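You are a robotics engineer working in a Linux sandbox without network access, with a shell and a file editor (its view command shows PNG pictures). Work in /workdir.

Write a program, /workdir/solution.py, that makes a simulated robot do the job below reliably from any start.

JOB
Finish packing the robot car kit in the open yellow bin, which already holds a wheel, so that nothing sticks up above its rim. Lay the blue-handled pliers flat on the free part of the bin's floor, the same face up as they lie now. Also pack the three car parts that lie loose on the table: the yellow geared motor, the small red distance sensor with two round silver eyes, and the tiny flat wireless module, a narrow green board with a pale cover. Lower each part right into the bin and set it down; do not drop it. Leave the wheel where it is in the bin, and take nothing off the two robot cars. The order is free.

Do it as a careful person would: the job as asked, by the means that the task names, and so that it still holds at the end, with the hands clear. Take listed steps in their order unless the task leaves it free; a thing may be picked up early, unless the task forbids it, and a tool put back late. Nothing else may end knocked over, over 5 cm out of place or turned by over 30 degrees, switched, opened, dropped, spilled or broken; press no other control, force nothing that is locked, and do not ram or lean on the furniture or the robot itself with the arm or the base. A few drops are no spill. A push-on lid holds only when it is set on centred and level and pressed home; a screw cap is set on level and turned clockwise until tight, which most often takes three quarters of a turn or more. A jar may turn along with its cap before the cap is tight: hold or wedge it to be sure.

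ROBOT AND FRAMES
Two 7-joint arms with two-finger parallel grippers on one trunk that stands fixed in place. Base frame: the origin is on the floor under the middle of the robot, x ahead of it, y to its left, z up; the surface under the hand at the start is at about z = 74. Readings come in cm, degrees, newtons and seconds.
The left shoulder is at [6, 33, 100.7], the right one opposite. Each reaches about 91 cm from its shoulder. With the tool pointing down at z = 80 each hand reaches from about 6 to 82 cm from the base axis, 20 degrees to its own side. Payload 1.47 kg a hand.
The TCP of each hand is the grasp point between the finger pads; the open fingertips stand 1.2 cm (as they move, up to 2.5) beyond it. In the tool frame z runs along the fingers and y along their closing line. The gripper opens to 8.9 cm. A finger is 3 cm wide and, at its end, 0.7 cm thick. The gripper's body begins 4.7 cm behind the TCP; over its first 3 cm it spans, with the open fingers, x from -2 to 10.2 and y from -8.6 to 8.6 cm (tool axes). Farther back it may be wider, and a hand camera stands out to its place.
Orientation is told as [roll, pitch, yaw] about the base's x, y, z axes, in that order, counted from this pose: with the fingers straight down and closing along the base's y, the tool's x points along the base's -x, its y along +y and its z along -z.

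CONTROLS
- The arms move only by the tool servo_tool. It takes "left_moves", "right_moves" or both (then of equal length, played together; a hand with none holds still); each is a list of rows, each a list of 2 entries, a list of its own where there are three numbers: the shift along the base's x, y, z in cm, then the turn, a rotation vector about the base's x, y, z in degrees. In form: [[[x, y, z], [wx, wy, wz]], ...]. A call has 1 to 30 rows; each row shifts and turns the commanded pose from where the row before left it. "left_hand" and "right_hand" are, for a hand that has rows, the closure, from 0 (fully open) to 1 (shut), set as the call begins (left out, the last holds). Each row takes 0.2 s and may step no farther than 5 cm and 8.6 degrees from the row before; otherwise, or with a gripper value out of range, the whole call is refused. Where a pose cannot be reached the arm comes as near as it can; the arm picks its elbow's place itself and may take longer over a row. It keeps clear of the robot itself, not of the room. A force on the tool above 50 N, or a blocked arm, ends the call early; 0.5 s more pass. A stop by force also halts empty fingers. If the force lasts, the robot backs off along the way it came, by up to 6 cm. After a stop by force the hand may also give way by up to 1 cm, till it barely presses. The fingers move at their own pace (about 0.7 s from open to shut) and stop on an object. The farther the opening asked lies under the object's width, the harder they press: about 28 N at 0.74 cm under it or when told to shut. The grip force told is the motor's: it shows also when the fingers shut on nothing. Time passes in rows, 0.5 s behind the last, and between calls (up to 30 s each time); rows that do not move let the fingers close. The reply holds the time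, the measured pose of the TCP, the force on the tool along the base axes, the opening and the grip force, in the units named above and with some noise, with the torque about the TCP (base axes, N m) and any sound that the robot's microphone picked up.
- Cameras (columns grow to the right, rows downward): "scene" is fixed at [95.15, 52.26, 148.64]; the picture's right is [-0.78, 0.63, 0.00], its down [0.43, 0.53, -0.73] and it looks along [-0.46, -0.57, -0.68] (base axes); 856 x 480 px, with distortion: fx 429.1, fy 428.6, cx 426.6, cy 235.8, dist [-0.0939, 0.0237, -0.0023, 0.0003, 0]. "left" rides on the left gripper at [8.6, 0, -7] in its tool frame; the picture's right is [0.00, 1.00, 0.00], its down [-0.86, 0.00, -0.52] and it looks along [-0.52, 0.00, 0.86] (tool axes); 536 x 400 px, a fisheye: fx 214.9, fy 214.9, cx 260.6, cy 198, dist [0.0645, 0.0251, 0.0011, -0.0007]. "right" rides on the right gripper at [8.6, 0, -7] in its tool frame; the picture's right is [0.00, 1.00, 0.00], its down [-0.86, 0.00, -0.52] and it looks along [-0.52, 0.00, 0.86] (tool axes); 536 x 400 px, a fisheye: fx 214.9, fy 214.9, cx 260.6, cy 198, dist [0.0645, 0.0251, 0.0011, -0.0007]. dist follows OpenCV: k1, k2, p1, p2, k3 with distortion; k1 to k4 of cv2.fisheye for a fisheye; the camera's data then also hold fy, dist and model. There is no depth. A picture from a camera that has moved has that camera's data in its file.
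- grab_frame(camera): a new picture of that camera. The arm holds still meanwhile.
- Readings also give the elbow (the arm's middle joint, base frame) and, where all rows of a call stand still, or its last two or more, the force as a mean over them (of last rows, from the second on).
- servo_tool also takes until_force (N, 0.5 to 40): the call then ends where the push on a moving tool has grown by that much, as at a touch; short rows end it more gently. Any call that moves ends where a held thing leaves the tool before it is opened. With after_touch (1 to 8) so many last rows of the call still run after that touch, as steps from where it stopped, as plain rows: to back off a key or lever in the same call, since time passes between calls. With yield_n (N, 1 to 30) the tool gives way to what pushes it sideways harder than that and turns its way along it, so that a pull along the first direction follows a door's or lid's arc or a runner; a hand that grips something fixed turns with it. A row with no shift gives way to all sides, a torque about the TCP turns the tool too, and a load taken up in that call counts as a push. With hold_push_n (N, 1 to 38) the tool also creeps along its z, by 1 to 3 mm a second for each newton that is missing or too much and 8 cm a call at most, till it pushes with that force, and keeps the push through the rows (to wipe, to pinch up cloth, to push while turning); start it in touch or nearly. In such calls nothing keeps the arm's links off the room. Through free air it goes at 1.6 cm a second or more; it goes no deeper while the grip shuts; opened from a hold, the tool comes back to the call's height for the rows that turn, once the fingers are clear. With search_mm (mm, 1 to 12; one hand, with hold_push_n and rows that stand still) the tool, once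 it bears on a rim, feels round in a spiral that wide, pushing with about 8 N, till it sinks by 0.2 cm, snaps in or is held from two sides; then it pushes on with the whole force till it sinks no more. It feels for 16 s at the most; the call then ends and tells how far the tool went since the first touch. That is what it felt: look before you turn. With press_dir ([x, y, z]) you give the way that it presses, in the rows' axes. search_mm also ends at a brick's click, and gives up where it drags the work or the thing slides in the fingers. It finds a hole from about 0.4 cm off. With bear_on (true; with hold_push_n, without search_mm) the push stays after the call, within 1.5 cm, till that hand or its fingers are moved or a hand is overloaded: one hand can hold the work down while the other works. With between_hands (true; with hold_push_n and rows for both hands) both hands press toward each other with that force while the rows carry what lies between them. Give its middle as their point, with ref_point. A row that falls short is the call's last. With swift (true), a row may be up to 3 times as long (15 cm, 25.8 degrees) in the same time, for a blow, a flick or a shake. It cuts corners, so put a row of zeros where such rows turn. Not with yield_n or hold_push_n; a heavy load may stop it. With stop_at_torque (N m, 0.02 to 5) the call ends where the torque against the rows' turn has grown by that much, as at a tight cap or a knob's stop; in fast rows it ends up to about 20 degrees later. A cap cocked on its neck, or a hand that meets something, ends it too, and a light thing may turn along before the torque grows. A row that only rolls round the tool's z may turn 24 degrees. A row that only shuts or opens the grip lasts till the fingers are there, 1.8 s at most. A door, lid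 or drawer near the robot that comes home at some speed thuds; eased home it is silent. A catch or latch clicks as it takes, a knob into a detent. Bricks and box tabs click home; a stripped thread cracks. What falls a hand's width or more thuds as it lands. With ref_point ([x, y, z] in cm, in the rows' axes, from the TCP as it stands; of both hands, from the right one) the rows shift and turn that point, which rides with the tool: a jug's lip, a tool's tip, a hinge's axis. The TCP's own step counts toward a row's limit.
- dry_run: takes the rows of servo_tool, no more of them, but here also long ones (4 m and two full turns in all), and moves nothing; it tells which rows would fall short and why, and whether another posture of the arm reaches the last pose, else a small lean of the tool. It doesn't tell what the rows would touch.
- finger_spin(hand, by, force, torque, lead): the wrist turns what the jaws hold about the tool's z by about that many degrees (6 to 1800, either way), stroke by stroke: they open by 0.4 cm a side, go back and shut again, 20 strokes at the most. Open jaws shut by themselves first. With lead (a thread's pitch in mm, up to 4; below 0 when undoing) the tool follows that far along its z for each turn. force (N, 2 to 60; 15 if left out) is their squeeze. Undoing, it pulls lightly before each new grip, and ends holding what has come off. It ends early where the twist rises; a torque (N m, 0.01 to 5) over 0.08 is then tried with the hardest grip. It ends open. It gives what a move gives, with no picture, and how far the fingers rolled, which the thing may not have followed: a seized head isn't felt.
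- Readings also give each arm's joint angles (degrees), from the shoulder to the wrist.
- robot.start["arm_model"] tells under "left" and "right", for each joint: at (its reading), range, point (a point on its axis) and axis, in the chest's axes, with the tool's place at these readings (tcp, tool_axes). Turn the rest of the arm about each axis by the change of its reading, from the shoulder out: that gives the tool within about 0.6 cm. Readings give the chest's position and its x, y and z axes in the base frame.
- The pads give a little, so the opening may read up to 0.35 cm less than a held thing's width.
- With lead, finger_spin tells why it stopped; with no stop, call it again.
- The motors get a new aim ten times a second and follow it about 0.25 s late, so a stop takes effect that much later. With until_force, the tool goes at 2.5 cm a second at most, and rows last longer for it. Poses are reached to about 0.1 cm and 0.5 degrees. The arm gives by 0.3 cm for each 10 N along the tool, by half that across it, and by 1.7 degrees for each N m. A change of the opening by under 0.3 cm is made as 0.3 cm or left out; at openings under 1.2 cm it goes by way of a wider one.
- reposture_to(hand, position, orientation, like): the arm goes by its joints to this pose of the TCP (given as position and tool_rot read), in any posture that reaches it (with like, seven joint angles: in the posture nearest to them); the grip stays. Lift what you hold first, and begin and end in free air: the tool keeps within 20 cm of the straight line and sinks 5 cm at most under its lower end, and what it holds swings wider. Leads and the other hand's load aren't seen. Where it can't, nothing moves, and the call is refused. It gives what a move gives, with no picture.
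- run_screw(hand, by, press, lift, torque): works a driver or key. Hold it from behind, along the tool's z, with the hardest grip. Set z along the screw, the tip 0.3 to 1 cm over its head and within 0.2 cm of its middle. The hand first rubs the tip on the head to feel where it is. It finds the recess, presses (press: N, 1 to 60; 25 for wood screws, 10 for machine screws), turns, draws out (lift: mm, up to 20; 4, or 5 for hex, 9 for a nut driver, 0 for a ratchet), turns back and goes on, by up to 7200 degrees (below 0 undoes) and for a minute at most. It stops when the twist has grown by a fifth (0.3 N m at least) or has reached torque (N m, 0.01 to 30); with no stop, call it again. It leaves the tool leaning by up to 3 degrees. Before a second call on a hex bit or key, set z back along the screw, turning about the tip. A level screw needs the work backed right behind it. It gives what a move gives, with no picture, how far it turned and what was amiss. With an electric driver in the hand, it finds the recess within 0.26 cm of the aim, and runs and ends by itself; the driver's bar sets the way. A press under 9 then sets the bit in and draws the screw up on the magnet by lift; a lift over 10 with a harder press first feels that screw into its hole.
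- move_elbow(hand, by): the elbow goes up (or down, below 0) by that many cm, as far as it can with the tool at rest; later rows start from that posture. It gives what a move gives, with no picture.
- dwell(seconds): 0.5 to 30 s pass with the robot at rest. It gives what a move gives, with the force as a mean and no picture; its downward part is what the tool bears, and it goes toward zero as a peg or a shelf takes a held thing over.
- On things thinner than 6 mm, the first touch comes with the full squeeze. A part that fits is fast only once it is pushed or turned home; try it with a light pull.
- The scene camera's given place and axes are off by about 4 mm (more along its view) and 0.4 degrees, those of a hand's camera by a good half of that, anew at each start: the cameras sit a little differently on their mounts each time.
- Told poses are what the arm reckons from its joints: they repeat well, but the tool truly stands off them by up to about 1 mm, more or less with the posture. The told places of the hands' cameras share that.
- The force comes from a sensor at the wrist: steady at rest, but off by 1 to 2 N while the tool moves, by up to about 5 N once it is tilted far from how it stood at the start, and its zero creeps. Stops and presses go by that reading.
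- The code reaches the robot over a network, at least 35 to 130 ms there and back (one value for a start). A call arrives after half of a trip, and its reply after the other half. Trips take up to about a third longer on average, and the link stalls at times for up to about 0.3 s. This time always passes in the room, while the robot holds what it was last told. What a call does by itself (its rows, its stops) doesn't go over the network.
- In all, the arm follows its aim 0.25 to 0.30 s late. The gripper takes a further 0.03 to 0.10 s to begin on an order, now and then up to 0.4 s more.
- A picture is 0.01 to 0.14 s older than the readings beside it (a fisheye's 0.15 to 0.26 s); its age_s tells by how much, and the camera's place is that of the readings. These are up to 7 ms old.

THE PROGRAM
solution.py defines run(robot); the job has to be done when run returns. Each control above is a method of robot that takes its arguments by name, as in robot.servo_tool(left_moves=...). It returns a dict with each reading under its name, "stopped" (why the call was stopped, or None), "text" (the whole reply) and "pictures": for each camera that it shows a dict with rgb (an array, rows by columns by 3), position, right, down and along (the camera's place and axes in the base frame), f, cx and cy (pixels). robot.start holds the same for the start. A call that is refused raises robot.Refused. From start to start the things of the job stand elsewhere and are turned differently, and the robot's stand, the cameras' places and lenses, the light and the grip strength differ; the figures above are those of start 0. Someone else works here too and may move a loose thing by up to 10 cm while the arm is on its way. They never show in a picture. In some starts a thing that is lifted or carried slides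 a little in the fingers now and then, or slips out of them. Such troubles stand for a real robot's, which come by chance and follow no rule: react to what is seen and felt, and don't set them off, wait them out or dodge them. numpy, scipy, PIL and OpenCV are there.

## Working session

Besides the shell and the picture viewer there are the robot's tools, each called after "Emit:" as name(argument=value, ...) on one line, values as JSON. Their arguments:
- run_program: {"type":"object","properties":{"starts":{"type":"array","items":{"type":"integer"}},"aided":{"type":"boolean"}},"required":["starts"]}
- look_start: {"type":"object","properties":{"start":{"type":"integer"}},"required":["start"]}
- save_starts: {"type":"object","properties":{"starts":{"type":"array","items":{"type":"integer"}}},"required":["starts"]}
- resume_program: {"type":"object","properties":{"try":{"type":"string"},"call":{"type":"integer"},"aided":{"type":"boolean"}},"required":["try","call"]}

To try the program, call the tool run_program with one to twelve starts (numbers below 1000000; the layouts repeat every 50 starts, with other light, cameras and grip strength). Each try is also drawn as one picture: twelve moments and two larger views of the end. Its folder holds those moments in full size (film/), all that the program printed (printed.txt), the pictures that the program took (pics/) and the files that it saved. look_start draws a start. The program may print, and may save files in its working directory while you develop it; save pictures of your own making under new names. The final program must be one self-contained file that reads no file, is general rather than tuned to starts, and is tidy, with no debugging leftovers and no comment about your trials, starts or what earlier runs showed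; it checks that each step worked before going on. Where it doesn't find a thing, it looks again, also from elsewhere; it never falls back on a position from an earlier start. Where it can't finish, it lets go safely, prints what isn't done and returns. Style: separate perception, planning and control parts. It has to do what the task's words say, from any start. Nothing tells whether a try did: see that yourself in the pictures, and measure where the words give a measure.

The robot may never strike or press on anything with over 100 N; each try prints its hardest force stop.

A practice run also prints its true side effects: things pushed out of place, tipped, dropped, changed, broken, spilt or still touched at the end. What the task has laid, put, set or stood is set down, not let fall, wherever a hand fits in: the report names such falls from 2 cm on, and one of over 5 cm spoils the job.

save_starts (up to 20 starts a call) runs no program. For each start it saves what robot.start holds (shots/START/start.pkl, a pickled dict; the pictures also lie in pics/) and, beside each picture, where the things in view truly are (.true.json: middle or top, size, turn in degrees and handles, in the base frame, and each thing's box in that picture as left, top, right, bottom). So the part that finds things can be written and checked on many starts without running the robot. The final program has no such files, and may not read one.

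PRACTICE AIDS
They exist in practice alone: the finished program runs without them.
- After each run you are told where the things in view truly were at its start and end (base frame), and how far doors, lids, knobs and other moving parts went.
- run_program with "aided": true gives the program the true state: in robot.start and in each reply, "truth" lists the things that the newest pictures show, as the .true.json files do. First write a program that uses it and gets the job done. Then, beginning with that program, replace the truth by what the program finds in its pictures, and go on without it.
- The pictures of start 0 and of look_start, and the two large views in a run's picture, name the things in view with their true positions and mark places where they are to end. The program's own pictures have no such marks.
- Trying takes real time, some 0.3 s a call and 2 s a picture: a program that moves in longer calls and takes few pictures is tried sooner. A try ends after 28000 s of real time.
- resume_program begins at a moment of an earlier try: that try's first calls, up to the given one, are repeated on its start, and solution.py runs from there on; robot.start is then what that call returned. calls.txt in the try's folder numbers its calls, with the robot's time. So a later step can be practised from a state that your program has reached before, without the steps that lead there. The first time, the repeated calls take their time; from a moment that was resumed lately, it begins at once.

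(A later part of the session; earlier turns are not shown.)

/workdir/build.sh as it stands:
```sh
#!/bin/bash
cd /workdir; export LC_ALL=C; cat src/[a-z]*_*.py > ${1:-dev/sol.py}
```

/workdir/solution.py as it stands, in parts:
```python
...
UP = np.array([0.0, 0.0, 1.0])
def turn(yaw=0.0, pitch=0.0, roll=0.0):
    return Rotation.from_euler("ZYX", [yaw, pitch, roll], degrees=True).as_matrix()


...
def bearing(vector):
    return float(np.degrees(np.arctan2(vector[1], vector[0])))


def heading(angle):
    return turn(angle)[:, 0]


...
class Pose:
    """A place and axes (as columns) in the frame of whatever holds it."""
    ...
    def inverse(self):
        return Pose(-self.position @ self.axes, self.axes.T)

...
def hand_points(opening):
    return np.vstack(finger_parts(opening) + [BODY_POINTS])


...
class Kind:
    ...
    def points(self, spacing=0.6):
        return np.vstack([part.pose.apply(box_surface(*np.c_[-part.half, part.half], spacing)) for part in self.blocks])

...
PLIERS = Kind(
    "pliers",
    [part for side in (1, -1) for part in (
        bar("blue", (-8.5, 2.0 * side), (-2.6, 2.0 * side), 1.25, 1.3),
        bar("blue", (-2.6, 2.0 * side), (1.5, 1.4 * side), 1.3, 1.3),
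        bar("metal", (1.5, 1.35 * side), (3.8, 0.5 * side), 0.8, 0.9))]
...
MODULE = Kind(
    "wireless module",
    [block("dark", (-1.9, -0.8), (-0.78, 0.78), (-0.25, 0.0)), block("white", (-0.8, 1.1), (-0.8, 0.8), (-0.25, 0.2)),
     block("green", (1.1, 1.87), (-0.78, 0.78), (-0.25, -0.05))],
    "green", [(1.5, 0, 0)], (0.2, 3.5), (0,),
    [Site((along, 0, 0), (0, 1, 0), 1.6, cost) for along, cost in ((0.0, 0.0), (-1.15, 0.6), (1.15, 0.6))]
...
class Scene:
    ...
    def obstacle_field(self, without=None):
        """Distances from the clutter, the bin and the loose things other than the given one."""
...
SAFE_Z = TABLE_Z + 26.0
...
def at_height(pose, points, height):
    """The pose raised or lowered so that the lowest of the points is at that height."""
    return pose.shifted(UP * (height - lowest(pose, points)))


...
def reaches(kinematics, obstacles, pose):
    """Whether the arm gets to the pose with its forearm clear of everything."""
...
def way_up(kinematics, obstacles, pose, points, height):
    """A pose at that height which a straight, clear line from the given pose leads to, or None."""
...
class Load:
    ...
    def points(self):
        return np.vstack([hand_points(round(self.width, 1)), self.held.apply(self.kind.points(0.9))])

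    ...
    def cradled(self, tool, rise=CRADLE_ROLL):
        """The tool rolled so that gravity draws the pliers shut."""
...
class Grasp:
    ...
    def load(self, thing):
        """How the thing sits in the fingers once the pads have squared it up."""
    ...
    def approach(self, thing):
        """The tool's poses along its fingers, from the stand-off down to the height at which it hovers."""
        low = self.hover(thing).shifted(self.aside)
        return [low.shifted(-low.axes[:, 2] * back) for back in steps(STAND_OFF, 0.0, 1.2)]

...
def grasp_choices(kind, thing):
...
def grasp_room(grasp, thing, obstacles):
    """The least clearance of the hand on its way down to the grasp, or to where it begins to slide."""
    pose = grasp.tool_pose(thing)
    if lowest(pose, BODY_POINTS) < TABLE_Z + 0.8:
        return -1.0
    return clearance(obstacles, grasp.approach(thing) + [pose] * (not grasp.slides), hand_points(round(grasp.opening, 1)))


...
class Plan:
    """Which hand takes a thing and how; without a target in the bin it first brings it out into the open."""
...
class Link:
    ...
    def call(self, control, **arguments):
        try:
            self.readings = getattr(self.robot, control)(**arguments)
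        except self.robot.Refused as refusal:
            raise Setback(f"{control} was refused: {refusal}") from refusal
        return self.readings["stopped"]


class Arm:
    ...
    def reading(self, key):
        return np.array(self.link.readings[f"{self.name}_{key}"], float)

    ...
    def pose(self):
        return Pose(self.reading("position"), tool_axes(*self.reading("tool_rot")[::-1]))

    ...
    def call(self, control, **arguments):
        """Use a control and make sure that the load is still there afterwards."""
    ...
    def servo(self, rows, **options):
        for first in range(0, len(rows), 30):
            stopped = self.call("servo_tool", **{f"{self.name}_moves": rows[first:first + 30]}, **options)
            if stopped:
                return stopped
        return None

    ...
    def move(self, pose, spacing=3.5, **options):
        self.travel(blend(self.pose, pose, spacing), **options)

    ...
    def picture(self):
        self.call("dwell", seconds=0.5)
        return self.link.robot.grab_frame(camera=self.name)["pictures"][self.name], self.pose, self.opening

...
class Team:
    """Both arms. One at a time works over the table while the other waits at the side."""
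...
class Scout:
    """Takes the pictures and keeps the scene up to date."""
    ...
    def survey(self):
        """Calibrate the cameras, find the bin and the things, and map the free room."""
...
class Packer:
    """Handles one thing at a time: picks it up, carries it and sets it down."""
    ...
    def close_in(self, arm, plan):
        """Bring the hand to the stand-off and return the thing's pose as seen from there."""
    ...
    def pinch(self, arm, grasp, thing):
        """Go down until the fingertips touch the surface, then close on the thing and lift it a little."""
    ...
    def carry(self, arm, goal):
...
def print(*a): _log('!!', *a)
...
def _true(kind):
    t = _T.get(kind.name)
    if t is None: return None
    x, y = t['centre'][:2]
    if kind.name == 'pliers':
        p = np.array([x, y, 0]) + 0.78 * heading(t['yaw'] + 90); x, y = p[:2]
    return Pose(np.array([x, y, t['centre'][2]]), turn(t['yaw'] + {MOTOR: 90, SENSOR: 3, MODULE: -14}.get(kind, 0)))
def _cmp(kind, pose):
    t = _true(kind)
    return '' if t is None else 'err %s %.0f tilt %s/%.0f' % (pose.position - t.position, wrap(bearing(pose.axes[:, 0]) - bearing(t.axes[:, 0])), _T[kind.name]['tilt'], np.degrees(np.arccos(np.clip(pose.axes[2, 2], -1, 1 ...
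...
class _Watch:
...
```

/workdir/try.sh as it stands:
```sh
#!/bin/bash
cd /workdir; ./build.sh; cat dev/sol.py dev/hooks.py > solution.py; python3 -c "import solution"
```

Emit:
run_program(starts=[1,15,51,65,7,57], aided=true)

```text
start 1: the program ran to its end; ended at 711 s after 353 calls; force stops 0; side effects: a cell tipped; stand tipped; stand on the floor; a cell was pushed out of place; stand was pushed out of place; a driver was pushed out of place; picture: runs/024_start1/film.png
truly, at the start (base frame, cm): pliers middle [55.8, 16.2, 74.8], turned 180.0 degrees; parts bin top [31.0, 15.0, 74.4], turned 0.0 degrees; wireless module middle [79.6, 14.2, 74.3], turned 12.0 degrees; parts bin middle [31.0, 15.0, 80.2], turned 0.0 degrees; geared motor middle [37.5, -11.6, 75.1], turned 157.0 degrees; distance sensor middle [61.4, 0.4, 74.9], turned 161.0 degrees; empty tape core middle [48.5, -10.5, 74.9], turned -90.0 degrees; tester plunger middle [52.5, -17.3, 75.9], slid to -0.0 (shut 0.0, open 0.8); insulating tape middle [54.0, -4.0, 74.9], turned -90.0 degrees; spare wheel middle [34.4, 20.5, 75.6], turned -90.0 degrees; battery tester middle [52.5, -21.5, 75.3], turned -90.0 degrees; marker pen middle [48.0, 31.0, 74.9], turned -70.0 degrees; rechargeable battery middle [50.5, -34.6, 75.1], turned 0.0 degrees
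truly, at the end (base frame, cm): pliers middle [27.3, 13.4, 75.2], turned -84.0 degrees; parts bin top [31.0, 15.0, 74.4], turned 0.0 degrees; wireless module middle [34.8, 6.9, 74.7], turned 65.0 degrees; parts bin middle [31.0, 15.0, 80.2], turned 0.0 degrees; geared motor middle [34.2, 14.2, 75.5], turned 90.0 degrees; distance sensor middle [33.0, 10.4, 75.3], turned 120.0 degrees; sponge middle [38.5, -59.0, 75.6]; cross screwdriver middle [47.5, 48.0, 75.5], turned -78.0 degrees; alkaline battery middle [50.5, -45.4, 75.1], turned 0.0 degrees; rechargeable battery middle [50.5, -40.0, 75.1], turned 0.0 degrees; alkaline battery middle [51.1, -42.7, 75.1], turned 0.0 degrees; blue battery tray middle [50.5, -40.0, 75.1], turned -90.0 degrees; rechargeable battery middle [51.1, -37.3, 75.1], turned 0.0 degrees; spare wheel middle [34.4, 20.5, 75.6], turned -90.0 degrees; rechargeable battery middle [50.5, -34.6, 75.1], turned 0.0 degrees; marker pen middle [48.0, 31.0, 74.9], turned -70.0 degrees
truly, parts that move: tester plunger slides from 0 (shut) to 8 (open) mm: -0 at the start, -0 to -0 on the way, -0 at the end; test wheel turns from 0 (shut) to 360 (open) degrees: -0 at the start, -0 to -0 on the way, -0 at the end; voltage dial turns from 0 (shut) to 270 (open) degrees: 0 at the start, 0 to 0 on the way, 0 at the end; supply switch turns from -12 (shut) to 12 (open) degrees: -12 at the start, -12 to -12 on the way, -12 at the end; station switch turns from -12 (shut) to 12 (open) degrees: -12 at the start, -12 to -12 on the way, -12 at the end; temperature dial turns from 0 (shut) to 270 (open) degrees: 0 at the start, 0 to 0 on the way, 0 at the end; run button slides from 0 (shut) to 2 (open) mm: -0 at the start, -0 to -0 on the way, -0 at the end;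 caster wheel turns from 0 (shut) to 360 (open) degrees: 2.8 at the start, -80.2 to 66 on the way, 66 at the end

start 15: the program ran to its end; ended at 434 s after 194 calls; force stops 0; side effects: car a was pushed out of place; picture: runs/024_start15/film.png
truly, at the start (base frame, cm): pliers middle [52.2, 9.1, 74.8], turned -49.0 degrees; parts bin top [31.0, 15.0, 74.4], turned 0.0 degrees; wireless module middle [81.4, 11.9, 74.3], turned 153.0 degrees; parts bin middle [31.0, 15.0, 80.2], turned 0.0 degrees; geared motor middle [29.4, -20.4, 75.1], turned -42.0 degrees; distance sensor middle [62.3, -4.3, 74.9], turned 109.0 degrees; empty tape core middle [48.5, -10.5, 74.9], turned -90.0 degrees; spare wheel middle [34.4, 20.5, 75.6], turned -90.0 degrees; tester plunger middle [52.5, -17.3, 75.9], slid to -0.0 (shut 0.0, open 0.8); insulating tape middle [54.0, -4.0, 74.9], turned -90.0 degrees; battery tester middle [52.5, -21.5, 75.3], turned -90.0 degrees; marker pen middle [48.0, 31.0, 74.9], turned -70.0 degrees
truly, at the end (base frame, cm): pliers middle [27.3, 13.3, 75.2], turned -85.0 degrees; parts bin top [31.0, 15.0, 74.4], turned 0.0 degrees; wireless module middle [33.5, 6.2, 74.7], turned 130.0 degrees; parts bin middle [31.0, 15.0, 80.2], turned 0.0 degrees; geared motor middle [34.0, 14.6, 75.5], turned 90.0 degrees; distance sensor middle [34.6, 10.6, 75.3], turned 176.0 degrees; sponge middle [38.5, -59.0, 75.6]; cross screwdriver middle [47.5, 48.0, 75.5], turned -78.0 degrees; alkaline battery middle [50.5, -45.4, 75.1], turned 0.0 degrees; rechargeable battery middle [50.5, -40.0, 75.1], turned 0.0 degrees; alkaline battery middle [51.1, -42.7, 75.1], turned 0.0 degrees; blue battery tray middle [50.5, -40.0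, 75.1], turned -90.0 degrees; rechargeable battery middle [51.1, -37.3, 75.1], turned 0.0 degrees; spare wheel middle [34.4, 20.5, 75.6], turned -90.0 degrees; rechargeable battery middle [50.5, -34.6, 75.1], turned 0.0 degrees; marker pen middle [48.0, 31.0, 74.9], turned -70.0 degrees
truly, parts that move: tester plunger slides from 0 (shut) to 8 (open) mm: -0 at the start, -0 to -0 on the way, -0 at the end; test wheel turns from 0 (shut) to 360 (open) degrees: -0 at the start, -0 to -0 on the way, -0 at the end; voltage dial turns from 0 (shut) to 270 (open) degrees: 0 at the start, 0 to 0 on the way, 0 at the end; supply switch turns from -12 (shut) to 12 (open) degrees: -12 at the start, -12 to -12 on the way, -12 at the end; station switch turns from -12 (shut) to 12 (open) degrees: -12 at the start, -12 to -12 on the way, -12 at the end; temperature dial turns from 0 (shut) to 270 (open) degrees: 0 at the start, 0 to 0 on the way, 0 at the end; kitchen scale tare button slides from 0 (shut) to 2 (open) mm: -0 at the start, -0 to -0 on the way, -0 at the end; run button slides from 0 (shut) to 2 (open) mm: -0 at the start, -0 to -0 on the way, -0 at the end

start 51: the program ran to its end; ended at 667 s after 304 calls; force stops 0; side effects: stand tipped; stand on the floor; stand was pushed out of place; car a was pushed out of place; program plug was pushed out of place; jumper was pushed out of place; picture: runs/024_start51/film.png
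truly, at the start (base frame, cm): pliers middle [55.8, 16.2, 74.8], turned 180.0 degrees; parts bin top [31.0, 15.0, 74.4], turned 0.0 degrees; wireless module middle [79.6, 14.2, 74.3], turned 12.0 degrees; parts bin middle [31.0, 15.0, 80.2], turned 0.0 degrees; geared motor middle [37.5, -11.6, 75.1], turned 157.0 degrees; distance sensor middle [61.4, 0.4, 74.9], turned 161.0 degrees; spare wheel middle [34.4, 20.5, 75.6], turned -90.0 degrees; marker pen middle [48.0, 31.0, 74.9], turned -70.0 degrees; empty tape core middle [48.5, -10.5, 74.9], turned -90.0 degrees; tester plunger middle [52.5, -17.3, 75.9], slid to -0.0 (shut 0.0, open 0.8); battery tester middle [52.5, -21.5, 75.3], turned -90.0 degrees; cross screwdriver middle [47.5, 48.0, 75.5], turned -78.0 degrees; insulating tape middle [54.0, -4.0, 74.9], turned -90.0 degrees
truly, at the end (base frame, cm): pliers middle [27.4, 13.3, 75.2], turned -84.0 degrees; parts bin top [31.0, 15.0, 74.4], turned 0.0 degrees; wireless module middle [33.7, 7.0, 74.7], turned -34.0 degrees; parts bin middle [31.0, 15.0, 80.2], turned 0.0 degrees; geared motor middle [33.9, 14.5, 75.5], turned -90.0 degrees; distance sensor middle [33.8, 10.9, 75.3], turned -3.0 degrees; sponge middle [38.5, -59.0, 75.6]; cross screwdriver middle [47.5, 48.0, 75.5], turned -78.0 degrees; alkaline battery middle [50.5, -45.4, 75.1], turned 0.0 degrees; rechargeable battery middle [50.5, -40.0, 75.1], turned 0.0 degrees; alkaline battery middle [51.1, -42.7, 75.1], turned 0.0 degrees; blue battery tray middle [50.5, -40.0, 75.1], turned -90.0 degrees; rechargeable battery middle [51.1, -37.3, 75.1], turned 0.0 degrees; spare wheel middle [34.4, 20.5, 75.6], turned -90.0 degrees; rechargeable battery middle [50.5, -34.6, 75.1], turned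 0.0 degrees; marker pen middle [48.0, 31.0, 74.9], turned -70.0 degrees
truly, parts that move: tester plunger slides from 0 (shut) to 8 (open) mm: -0 at the start, -0 to -0 on the way, -0 at the end; test wheel turns from 0 (shut) to 360 (open) degrees: -0 at the start, -0 to -0 on the way, -0 at the end; voltage dial turns from 0 (shut) to 270 (open) degrees: 0 at the start, 0 to 0 on the way, 0 at the end; supply switch turns from -12 (shut) to 12 (open) degrees: -12 at the start, -12 to -12 on the way, -12 at the end; station switch turns from -12 (shut) to 12 (open) degrees: -12 at the start, -12 to -12 on the way, -12 at the end; temperature dial turns from 0 (shut) to 270 (open) degrees: 0 at the start, 0 to 0 on the way, 0 at the end; kitchen scale tare button slides from 0 (shut) to 2 (open) mm: -0 at the start, -0 to -0 on the way, -0 at the end; run button slides from 0 (shut) to 2 (open) mm: -0 at the start, -0 to -0 on the way, -0 at the end

start 65: the program ran to its end; ended at 419 s after 188 calls; force stops 0; side effects: none; picture: runs/024_start65/film.png
truly, at the start (base frame, cm): pliers middle [52.2, 9.1, 74.8], turned -49.0 degrees; parts bin top [31.0, 15.0, 74.4], turned 0.0 degrees; wireless module middle [81.4, 11.9, 74.3], turned 153.0 degrees; parts bin middle [31.0, 15.0, 80.2], turned 0.0 degrees; geared motor middle [29.4, -20.4, 75.1], turned -42.0 degrees; distance sensor middle [62.3, -4.3, 74.9], turned 109.0 degrees; spare wheel middle [34.4, 20.5, 75.6], turned -90.0 degrees; empty tape core middle [48.5, -10.5, 74.9], turned -90.0 degrees; tester plunger middle [52.5, -17.3, 75.9], slid to -0.0 (shut 0.0, open 0.8); battery tester middle [52.5, -21.5, 75.3], turned -90.0 degrees
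truly, at the end (base frame, cm): pliers middle [27.4, 13.1, 75.2], turned -85.0 degrees; parts bin top [31.0, 15.0, 74.4], turned 0.0 degrees; wireless module middle [33.9, 6.6, 74.7], turned 137.0 degrees; parts bin middle [31.0, 15.0, 80.2], turned 0.0 degrees; geared motor middle [34.1, 14.8, 75.5], turned -90.0 degrees; distance sensor middle [34.0, 11.2, 75.3], turned -3.0 degrees; sponge middle [38.5, -59.0, 75.6]; cross screwdriver middle [47.5, 48.0, 75.5], turned -78.0 degrees; alkaline battery middle [50.5, -45.4, 75.1], turned 0.0 degrees; rechargeable battery middle [50.5, -40.0, 75.1], turned 0.0 degrees; alkaline battery middle [51.1, -42.7, 75.1], turned 0.0 degrees; blue battery tray middle [50.5, -40.0, 75.1], turned -90.0 degrees; rechargeable battery middle [51.1, -37.3, 75.1], turned 0.0 degrees; spare wheel middle [34.4, 20.7, 75.6], turned -90.0 degrees; rechargeable battery middle [50.5, -34.6, 75.1], turned 0.0 degrees; marker pen middle [48.0, 31.0, 74.9], turned -70.0 degrees
truly, parts that move: tester plunger slides from 0 (shut) to 8 (open) mm: -0 at the start, -0 to -0 on the way, -0 at the end; test wheel turns from 0 (shut) to 360 (open) degrees: -0 at the start, -0 to -0 on the way, -0 at the end; voltage dial turns from 0 (shut) to 270 (open) degrees: 0 at the start, 0 to 0 on the way, 0 at the end; supply switch turns from -12 (shut) to 12 (open) degrees: -12 at the start, -12 to -12 on the way, -12 at the end; station switch turns from -12 (shut) to 12 (open) degrees: -12 at the start, -12 to -12 on the way, -12 at the end; temperature dial turns from 0 (shut) to 270 (open) degrees: 0 at the start, 0 to 0 on the way, 0 at the end; run button slides from 0 (shut) to 2 (open) mm: -0 at the start, -0 to -0 on the way, -0 at the end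; caster wheel turns from 0 (shut) to 360 (open) degrees: 2.8 at the start, -57.9 to 25.7 on the way, 25.7 at the end

start 7: the program ran to its end; ended at 1183 s after 447 calls; force stops 0; side effects: none; picture: runs/024_start7/film.png
truly, at the start (base frame, cm): pliers middle [54.6, 12.1, 74.8], turned -1.0 degrees; parts bin top [31.0, 15.0, 74.4], turned 0.0 degrees; wireless module middle [75.8, 18.4, 74.3], turned 10.0 degrees; parts bin middle [31.0, 15.0, 80.2], turned 0.0 degrees; geared motor middle [35.1, -17.1, 75.1], turned -50.0 degrees; distance sensor middle [61.5, -14.4, 74.9], turned -67.0 degrees; spare wheel middle [34.4, 20.5, 75.6], turned -90.0 degrees; empty tape core middle [48.5, -10.5, 74.9], turned -90.0 degrees; tester plunger middle [52.5, -17.3, 75.9], slid to -0.0 (shut 0.0, open 0.8); insulating tape middle [54.0, -4.0, 74.9], turned -90.0 degrees; marker pen middle [48.0, 31.0, 74.9], turned -70.0 degrees; battery tester middle [52.5, -21.5, 75.3], turned -90.0 degrees
truly, at the end (base frame, cm): pliers middle [27.3, 13.4, 75.2], turned -85.0 degrees; parts bin top [31.0, 15.0, 74.4], turned 0.0 degrees; wireless module middle [75.8, 18.4, 74.3], turned 10.0 degrees; parts bin middle [31.0, 15.0, 80.2], turned 0.0 degrees; geared motor middle [33.9, 14.8, 75.5], turned -91.0 degrees; distance sensor middle [34.5, 10.8, 75.3], turned -4.0 degrees; sponge middle [38.5, -59.0, 75.6]; cross screwdriver middle [47.5, 48.0, 75.5], turned -78.0 degrees; alkaline battery middle [50.5, -45.4, 75.1], turned 0.0 degrees; rechargeable battery middle [50.5, -40.0, 75.1], turned 0.0 degrees; alkaline battery middle [51.1, -42.7, 75.1], turned 0.0 degrees; blue battery tray middle [50.5, -40.0, 75.1], turned -90.0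 degrees; spare wheel middle [34.4, 20.8, 75.6], turned -90.0 degrees; rechargeable battery middle [51.1, -37.3, 75.1], turned 0.0 degrees; rechargeable battery middle [50.5, -34.6, 75.1], turned 0.0 degrees; marker pen middle [48.0, 31.0, 74.9], turned -70.0 degrees
truly, parts that move: tester plunger slides from 0 (shut) to 8 (open) mm: -0 at the start, -0 to -0 on the way, -0 at the end; test wheel turns from 0 (shut) to 360 (open) degrees: -0 at the start, -0 to -0 on the way, -0 at the end; voltage dial turns from 0 (shut) to 270 (open) degrees: 0 at the start, 0 to 0 on the way, 0 at the end; supply switch turns from -12 (shut) to 12 (open) degrees: -12 at the start, -12 to -12 on the way, -12 at the end; station switch turns from -12 (shut) to 12 (open) degrees: -12 at the start, -12 to -12 on the way, -12 at the end; temperature dial turns from 0 (shut) to 270 (open) degrees: 0 at the start, 0 to 0 on the way, 0 at the end; upload button slides from 0 (shut) to 1 (open) mm: -0 at the start, -0 to -0 on the way, -0 at the end; kitchen scale tare button slides from 0 (shut) to 2 (open) mm: -0 at the start, -0 to -0 on the way, -0 at the end

start 57: the program ran to its end; ended at 517 s after 222 calls; force stops 0; side effects: none; picture: runs/024_start57/film.png
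truly, at the start (base frame, cm): pliers middle [54.6, 12.1, 74.8], turned -1.0 degrees; parts bin top [31.0, 15.0, 74.4], turned 0.0 degrees; wireless module middle [75.8, 18.4, 74.3], turned 11.0 degrees; parts bin middle [31.0, 15.0, 80.2], turned 0.0 degrees; geared motor middle [35.1, -17.1, 75.1], turned -50.0 degrees; distance sensor middle [61.5, -14.4, 74.9], turned -67.0 degrees; spare wheel middle [34.4, 20.5, 75.6], turned -90.0 degrees; empty tape core middle [48.5, -10.5, 74.9], turned -90.0 degrees; marker pen middle [48.0, 31.0, 74.9], turned -70.0 degrees; tester plunger middle [52.5, -17.3, 75.9], slid to -0.0 (shut 0.0, open 0.8); insulating tape middle [54.0, -4.0, 74.9], turned -90.0 degrees; battery tester middle [52.5, -21.5, 75.3], turned -90.0 degrees
truly, at the end (base frame, cm): pliers middle [28.8, 13.7, 75.2], turned 84.0 degrees; parts bin top [31.0, 15.0, 74.4], turned 0.0 degrees; wireless module middle [75.8, 18.4, 74.3], turned 11.0 degrees; parts bin middle [31.0, 15.0, 80.2], turned 0.0 degrees; geared motor middle [34.4, 13.9, 75.5], turned 90.0 degrees; distance sensor middle [34.6, 10.1, 75.3], turned -3.0 degrees; sponge middle [38.5, -59.0, 75.6]; cross screwdriver middle [47.5, 48.0, 75.5], turned -78.0 degrees; alkaline battery middle [50.5, -45.4, 75.1], turned 0.0 degrees; rechargeable battery middle [50.5, -40.0, 75.1], turned 0.0 degrees; alkaline battery middle [51.1, -42.7, 75.1], turned 0.0 degrees; blue battery tray middle [50.5, -40.0, 75.1], turned -90.0 degrees; rechargeable battery middle [51.1, -37.3, 75.1], turned 0.0 degrees; spare wheel middle [34.4, 20.5, 75.6], turned -90.0 degrees; rechargeable battery middle [50.5, -34.6, 75.1], turned 0.0 degrees; marker pen middle [48.0, 31.0, 74.9], turned -70.0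 degrees
truly, parts that move: tester plunger slides from 0 (shut) to 8 (open) mm: -0 at the start, -0 to -0 on the way, -0 at the end; test wheel turns from 0 (shut) to 360 (open) degrees: -0 at the start, -0 to -0 on the way, -0 at the end; voltage dial turns from 0 (shut) to 270 (open) degrees: 0 at the start, 0 to 0 on the way, 0 at the end; supply switch turns from -12 (shut) to 12 (open) degrees: -12 at the start, -12 to -12 on the way, -12 at the end; station switch turns from -12 (shut) to 12 (open) degrees: -12 at the start, -12 to -12 on the way, -12 at the end; temperature dial turns from 0 (shut) to 270 (open) degrees: 0 at the start, 0 to 0 on the way, 0 at the end; kitchen scale tare button slides from 0 (shut) to 2 (open) mm: -0 at the start, -0 to -0 on the way, -0 at the end; upload button slides from 0 (shut) to 1 (open) mm: -0 at the start, -0 to -0 on the way, -0 at the end
```

```bash
cd /workdir; dev/lg.sh 024 | grep -v "^  plie\|^  gear\|^  dist" | cut -c1-300
```

```text
== 024_start1 [708|352]
  wire l w1.6 s30 t48 l0 st15.68 SLIDE [-3.46 -2.  ] c#31:0.54 <the fingers closed to 2.7 cm in pinch @152> !! car moved 4.1/1.9 search 0.66 [79.65 14.49]
  wire l w1.6 s-15 t20 l0 st2.58 c#52:0.66 <the fingers closed to 0.0 cm in pinch @229> search 0.69 [79.67 14.46]
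  wire l w1.6 s0 t-20 l0 st1.25 c#73:0.75 low-0.25 ok:None
== 024_start15 [431|193]
  wire l w1.6 s42 t48 l0 st20.81 SLIDE [-3.89 -3.89] c#29:0.74 !! car moved 2.4/0.7 HELD(#30 w 1.68 err [0.01 0.58 0.08] 13 tilt 17/18) low-0.12 ok:None
== 024_start51 [664|303]
  wire l w1.6 s30 t55 l0 st15.02 SLIDE [-3.03 -1.75] c#31:0.62 <the fingers closed to 2.7 cm in pinch @152> !! car moved 0.7/1.3 search 0.65 [79.79 14.34]
  wire l w1.6 s30 t40 l0 st14.06 SLIDE [-3.03 -1.75] c#57:0.61 !! car moved 2.9/4.2 low-0.30 ok:None
== 024_start57 [515|221]
  wire l w1.6 s-30 t30 l0 st14.12 SLIDE [-3.38 -0.91] <it lies otherwise than thought in close_in @151> <there is no room for the hand at it in plan @191>
== 024_start65 [416|187]
  wire l w1.6 s42 t55 l0 st20.37 SLIDE [-3.54 -3.54] c#29:0.73 !! car moved 1.6/1.3 HELD(#30 w 1.60 err [-0.29  0.67  0.03] 3 tilt 18/20) low-0.02 ok:None
== 024_start7 [1179|446]
  wire l w3.8 s-18 t61 l0 st20.74 FETCH SLIDE [-4.76 -2.75] <it lies otherwise than thought in close_in @141>
  wire l w3.8 s10 t30 l0 st5.74 SLIDE [-0.35  0.35] <it lies otherwise than thought in close_in @197>
  wire l w3.8 s-18 t-10 l0 st7.76 SLIDE [-1.5  0. ] <it lies otherwise than thought in close_in @253>
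  wire l w3.8 s10 t-10 l0 st5.26 SLIDE [-0.25  0.43] <it lies otherwise than thought in close_in @309>
  wire l w1.6 s42 t48 l0 st9.54 SLIDE [-0.71  0.71] <it lies otherwise than thought in close_in @365>
  wire l w3.8 s18 t-10 l0 st5.54 SLIDE [0.  0.5] <it lies otherwise than thought in close_in @416>
```

```bash
cd /workdir
cat > dev/x_rake.py <<'E'

def run(robot):
    team = Team(robot); scout = Scout(team); scout.survey(); packer = Packer(team, scout); scene = scout.scene
    arm = team.arms['left']; P = scene.loose[PLIERS].pose; ob = scene.obstacle_field(PLIERS); best = None
    for g in grasp_choices(PLIERS, P):
        ld = g.load(P)
        if g.lean == 0 and g.site.point[0] < -3 and g.tilt * np.sign(ld.held.axes[0, 0]) in (20, 30) and grasp_room(g, P, ob) > .8:
            ap = g.approach(P); e = all(reaches(arm.kinematics, ob, p) for p in (ap[0], ap[-1])) and way_up(arm.kinematics, ob, ap[0], hand_points(2.5), SAFE_Z)
            if e and (best is None or (g.tilt, g.site.point[1]) > (best.grasp.tilt, best.grasp.site.point[1])): best = Plan('left', g, e, None, 0, 0, 0)
    g = best.grasp; _bi.print('grasp', g.site.point, g.tilt)
    thing = packer.close_in(arm, best); packer.pinch(arm, g, thing); ld = arm.load
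    W = _Watch(robot, (31, 15))
    packer.carry(arm, at_height(ld.cradled(Pose(np.array([62., 12, 90]), turn(0) @ ld.held.axes.T)), ld.points, 84)); arm.picture()
    M = _true(MODULE); pitch, psi, sweep = PARAMS[int(M.position[0])]
    d = heading(psi); n = np.cross(UP, d); ext = np.abs((MODULE.points(20.) @ M.axes.T) @ n).max()
    def tool(tip):
        axes = turn(psi, pitch, 8 * g.site.free_side[1]); return Pose(np.array(tip) - axes @ [8.6, 0, -0.4], axes) @ ld.held.inverse()
    ins = M.position * [1, 1, 0] + [0, 0, 74] + n * (ext + 1.0) + d * 1.3; st = ins - d * 9
    packer.carry(arm, tool(st + UP * 3)); arm.move(tool(st + UP * 1.2)); arm.call('dwell', seconds=1); F0 = arm.reading('force')[2]; z0 = tool(st).position[2]; out = []
    for k in range(16):
        arm.servo([[[0, 0, -.15], [0, 0, 0]]]); arm.call('dwell', seconds=.6); F = arm.reading('force')[2] - F0; out.append('%.2f:%.1f' % (arm.pose.position[2] - z0, F))
        if F > 1.2: break
    _bi.print(*out); arm.servo([[[0, 0, .25], [0, 0, 0]]]); arm.call('dwell', seconds=.6); dz = arm.pose.position[2] - z0
    def rep(s):
        arm.picture(); t = _true(MODULE); _bi.print(s, 'F', arm.reading('force')[2] - F0, 'w', arm.opening, t and (t.position[:2], round(bearing(t.axes[:, 0]))), W(), _cmp(PLIERS, arm.pose @ ld.held))
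    rep('down')
    arm.move(tool(ins + UP * dz), .4); rep('in')
    arm.move(tool(ins + UP * dz - n * sweep / 2), .3); rep('half')
    arm.move(tool(ins + UP * dz - n * sweep - d), .3); rep('swept')
    arm.move(tool(ins + UP * 1.5 - n * (sweep - 1) - d * 7), 1); rep('out')
PARAMS = {79: (10, 0, 7), 81: (6, -10, 7), 75: (10, 0, 8)}
E
./try.sh; cat dev/x_rake.py >> solution.py; python3 -c "import solution"
```

```text
(no output)
```

Emit:
run_program(starts=[1,15], aided=true)

```text
start 1: the program ran to its end; ended at 138 s after 96 calls; force stops 0; side effects: pliers/arm is still touched; pliers doesn't lie flat; picture: runs/025_start1/film.png
truly, at the start (base frame, cm): pliers middle [55.8, 16.2, 74.8], turned 180.0 degrees; parts bin top [31.0, 15.0, 74.4], turned 0.0 degrees; wireless module middle [79.6, 14.2, 74.3], turned 12.0 degrees; parts bin middle [31.0, 15.0, 80.2], turned 0.0 degrees; geared motor middle [37.5, -11.6, 75.1], turned 157.0 degrees; distance sensor middle [61.4, 0.4, 74.9], turned 161.0 degrees; empty tape core middle [48.5, -10.5, 74.9], turned -90.0 degrees; tester plunger middle [52.5, -17.3, 75.9], slid to -0.0 (shut 0.0, open 0.8); insulating tape middle [54.0, -4.0, 74.9], turned -90.0 degrees; spare wheel middle [34.4, 20.5, 75.6], turned -90.0 degrees; battery tester middle [52.5, -21.5, 75.3], turned -90.0 degrees; marker pen middle [48.0, 31.0, 74.9], turned -70.0 degrees; rechargeable battery middle [50.5, -34.6, 75.1], turned 0.0 degrees
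truly, at the end (base frame, cm): pliers middle [65.3, 9.1, 77.6], turned -2.0 degrees; wireless module middle [82.4, 9.4, 74.3], turned -9.0 degrees; parts bin middle [31.0, 15.0, 80.2], turned 0.0 degrees; geared motor middle [37.5, -11.6, 75.1], turned 157.0 degrees; distance sensor middle [61.4, 0.4, 74.9], turned 161.0 degrees; jumper wire middle [79.0, 14.2, 82.6]; jumper wire middle [80.2, 12.8, 80.8]; insulating tape middle [54.0, -4.0, 74.9], turned -90.0 degrees; propped car motor driver middle [81.6, 15.9, 81.8], turned -75.0 degrees; caster wheel middle [81.1, 17.8, 75.2], turned to 46.7 degrees (shut 0.0, open 360.0); jumper wire middle [77.3, -1.2, 81.5]; jumper wire middle [82.6, 12.1, 80.0]; jumper wire middle [81.4, 18.0, 83.6]; jumper wire middle [82.4, 13.4, 84.3]; battery middle [82.8, 15.1, 80.1], turned -82.0 degrees; battery middle [82.4, 18.0, 80.1], turned -82.0 degrees
truly, parts that move: tester plunger slides from 0 (shut) to 8 (open) mm: -0 at the start, -0 to -0 on the way, -0 at the end; test wheel turns from 0 (shut) to 360 (open) degrees: -0 at the start, -0 to -0 on the way, -0 at the end; voltage dial turns from 0 (shut) to 270 (open) degrees: 0 at the start, 0 to 0 on the way, 0 at the end; supply switch turns from -12 (shut) to 12 (open) degrees: -12 at the start, -12 to -12 on the way, -12 at the end; station switch turns from -12 (shut) to 12 (open) degrees: -12 at the start, -12 to -12 on the way, -12 at the end; temperature dial turns from 0 (shut) to 270 (open) degrees: 0 at the start, 0 to 0 on the way, 0 at the end; run button slides from 0 (shut) to 2 (open) mm: -0 at the start, -0 to -0 on the way, -0 at the end; caster wheel turns from 0 (shut) to 360 (open) degrees: 2.8 at the start, -39.9 to 46.7 on the way, 46.7 at the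 end
grasp (-3.2, 1.92, 0) 20
1.03:-0.1 0.84:-0.1 0.77:-0.1 0.62:-0.2 0.44:0.0 0.30:0.0 0.13:-0.1 0.01:0.6 -0.10:1.5
down F -0.10000000000000009 w 1.41 (array([79.6, 14.2]), -2) 0.0/0.0 err [ 0.13  0.29 -0.16] 2 tilt 11/13
in F 0.10000000000000009 w 1.41 (array([82.1, 13.3]), -28) 0.9/0.9 err [ 0.08  0.23 -0.16] 2 tilt 11/13
half F 2.0 w 1.41 (array([82.4, 10.6]), -26) 1.8/1.2 err [ 0.12  0.26 -0.17] 2 tilt 11/13
swept F -0.19999999999999973 w 1.41 (array([82.4,  9.4]), -23) 1.8/0.9 err [ 0.1   0.25 -0.13] 2 tilt 11/13
out F -0.2999999999999998 w 1.41 (array([82.4,  9.4]), -23) 1.8/0.9 err [ 0.14  0.23 -0.17] 2 tilt 12/13

start 15: the program ran to its end; ended at 134 s after 102 calls; force stops 0; side effects: pliers/arm is still touched; picture: runs/025_start15/film.png
truly, at the start (base frame, cm): pliers middle [52.2, 9.1, 74.8], turned -49.0 degrees; parts bin top [31.0, 15.0, 74.4], turned 0.0 degrees; wireless module middle [81.4, 11.9, 74.3], turned 153.0 degrees; parts bin middle [31.0, 15.0, 80.2], turned 0.0 degrees; geared motor middle [29.4, -20.4, 75.1], turned -42.0 degrees; distance sensor middle [62.3, -4.3, 74.9], turned 109.0 degrees; empty tape core middle [48.5, -10.5, 74.9], turned -90.0 degrees; spare wheel middle [34.4, 20.5, 75.6], turned -90.0 degrees; tester plunger middle [52.5, -17.3, 75.9], slid to -0.0 (shut 0.0, open 0.8); insulating tape middle [54.0, -4.0, 74.9], turned -90.0 degrees; battery tester middle [52.5, -21.5, 75.3], turned -90.0 degrees; marker pen middle [48.0, 31.0, 74.9], turned -70.0 degrees
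truly, at the end (base frame, cm): pliers middle [66.6, 10.0, 76.9], turned -12.0 degrees; wireless module middle [79.9, 4.7, 74.3], turned 139.0 degrees; parts bin middle [31.0, 15.0, 80.2], turned 0.0 degrees; geared motor middle [29.4, -20.4, 75.1], turned -42.0 degrees; distance sensor middle [62.3, -4.3, 74.9], turned 109.0 degrees; jumper wire middle [77.9, 17.3, 82.7]; jumper wire middle [78.9, 15.6, 80.9]; jumper wire middle [81.1, 14.5, 80.1]; propped car motor driver middle [80.7, 18.5, 81.9], turned -85.0 degrees; jumper wire middle [81.1, 16.0, 84.3]; battery middle [81.8, 17.4, 80.1], turned -92.0 degrees; jumper wire middle [82.2, 15.2, 78.9]; battery middle [81.9, 18.9, 80.1], turned -92.0 degrees; jumper wire middle [80.9, 20.7, 83.6]; battery middle [81.9, 20.3, 80.1], turned -92.0 degrees; jumper wire middle [83.5, 15.7, 79.7]
truly, parts that move: tester plunger slides from 0 (shut) to 8 (open) mm: -0 at the start, -0 to -0 on the way, -0 at the end; test wheel turns from 0 (shut) to 360 (open) degrees: -0 at the start, -0 to -0 on the way, -0 at the end; voltage dial turns from 0 (shut) to 270 (open) degrees: 0 at the start, 0 to 0 on the way, 0 at the end; supply switch turns from -12 (shut) to 12 (open) degrees: -12 at the start, -12 to -12 on the way, -12 at the end; station switch turns from -12 (shut) to 12 (open) degrees: -12 at the start, -12 to -12 on the way, -12 at the end; temperature dial turns from 0 (shut) to 270 (open) degrees: 0 at the start, 0 to 0 on the way, 0 at the end; upload button slides from 0 (shut) to 1 (open) mm: -0 at the start, -0 to -0 on the way, -0 at the end
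grasp (-3.2, 1.92, 0) 30
1.10:-0.2 0.95:-0.4 0.82:0.0 0.68:0.0 0.50:0.0 0.46:0.9 0.31:0.7 0.08:0.4 -0.01:0.9 -0.13:0.7 -0.29:0.7 -0.42:3.4
down F 0.10000000000000009 w 1.36 (array([81.4, 11.9]), 139) 0.0/0.0 err [ 0.04  0.26 -0.07] 2 tilt 5/10
in F -0.30000000000000004 w 1.36 (array([82.4, 10.8]), 118) 0.0/0.0 err [ 0.08  0.2  -0.17] 2 tilt 5/10
half F 0.0 w 1.36 (array([81.8,  7.8]), 120) 0.0/0.0 err [ 0.04  0.19 -0.1 ] 2 tilt 5/10
swept F -0.4999999999999998 w 1.36 (array([80.3,  4.5]), 124) 0.0/0.0 err [ 0.03  0.24 -0.04] 2 tilt 5/10
out F -0.19999999999999996 w 1.36 (array([79.9,  4.7]), 125) 0.0/0.0 err [ 0.01  0.27 -0.13] 2 tilt 5/10
```

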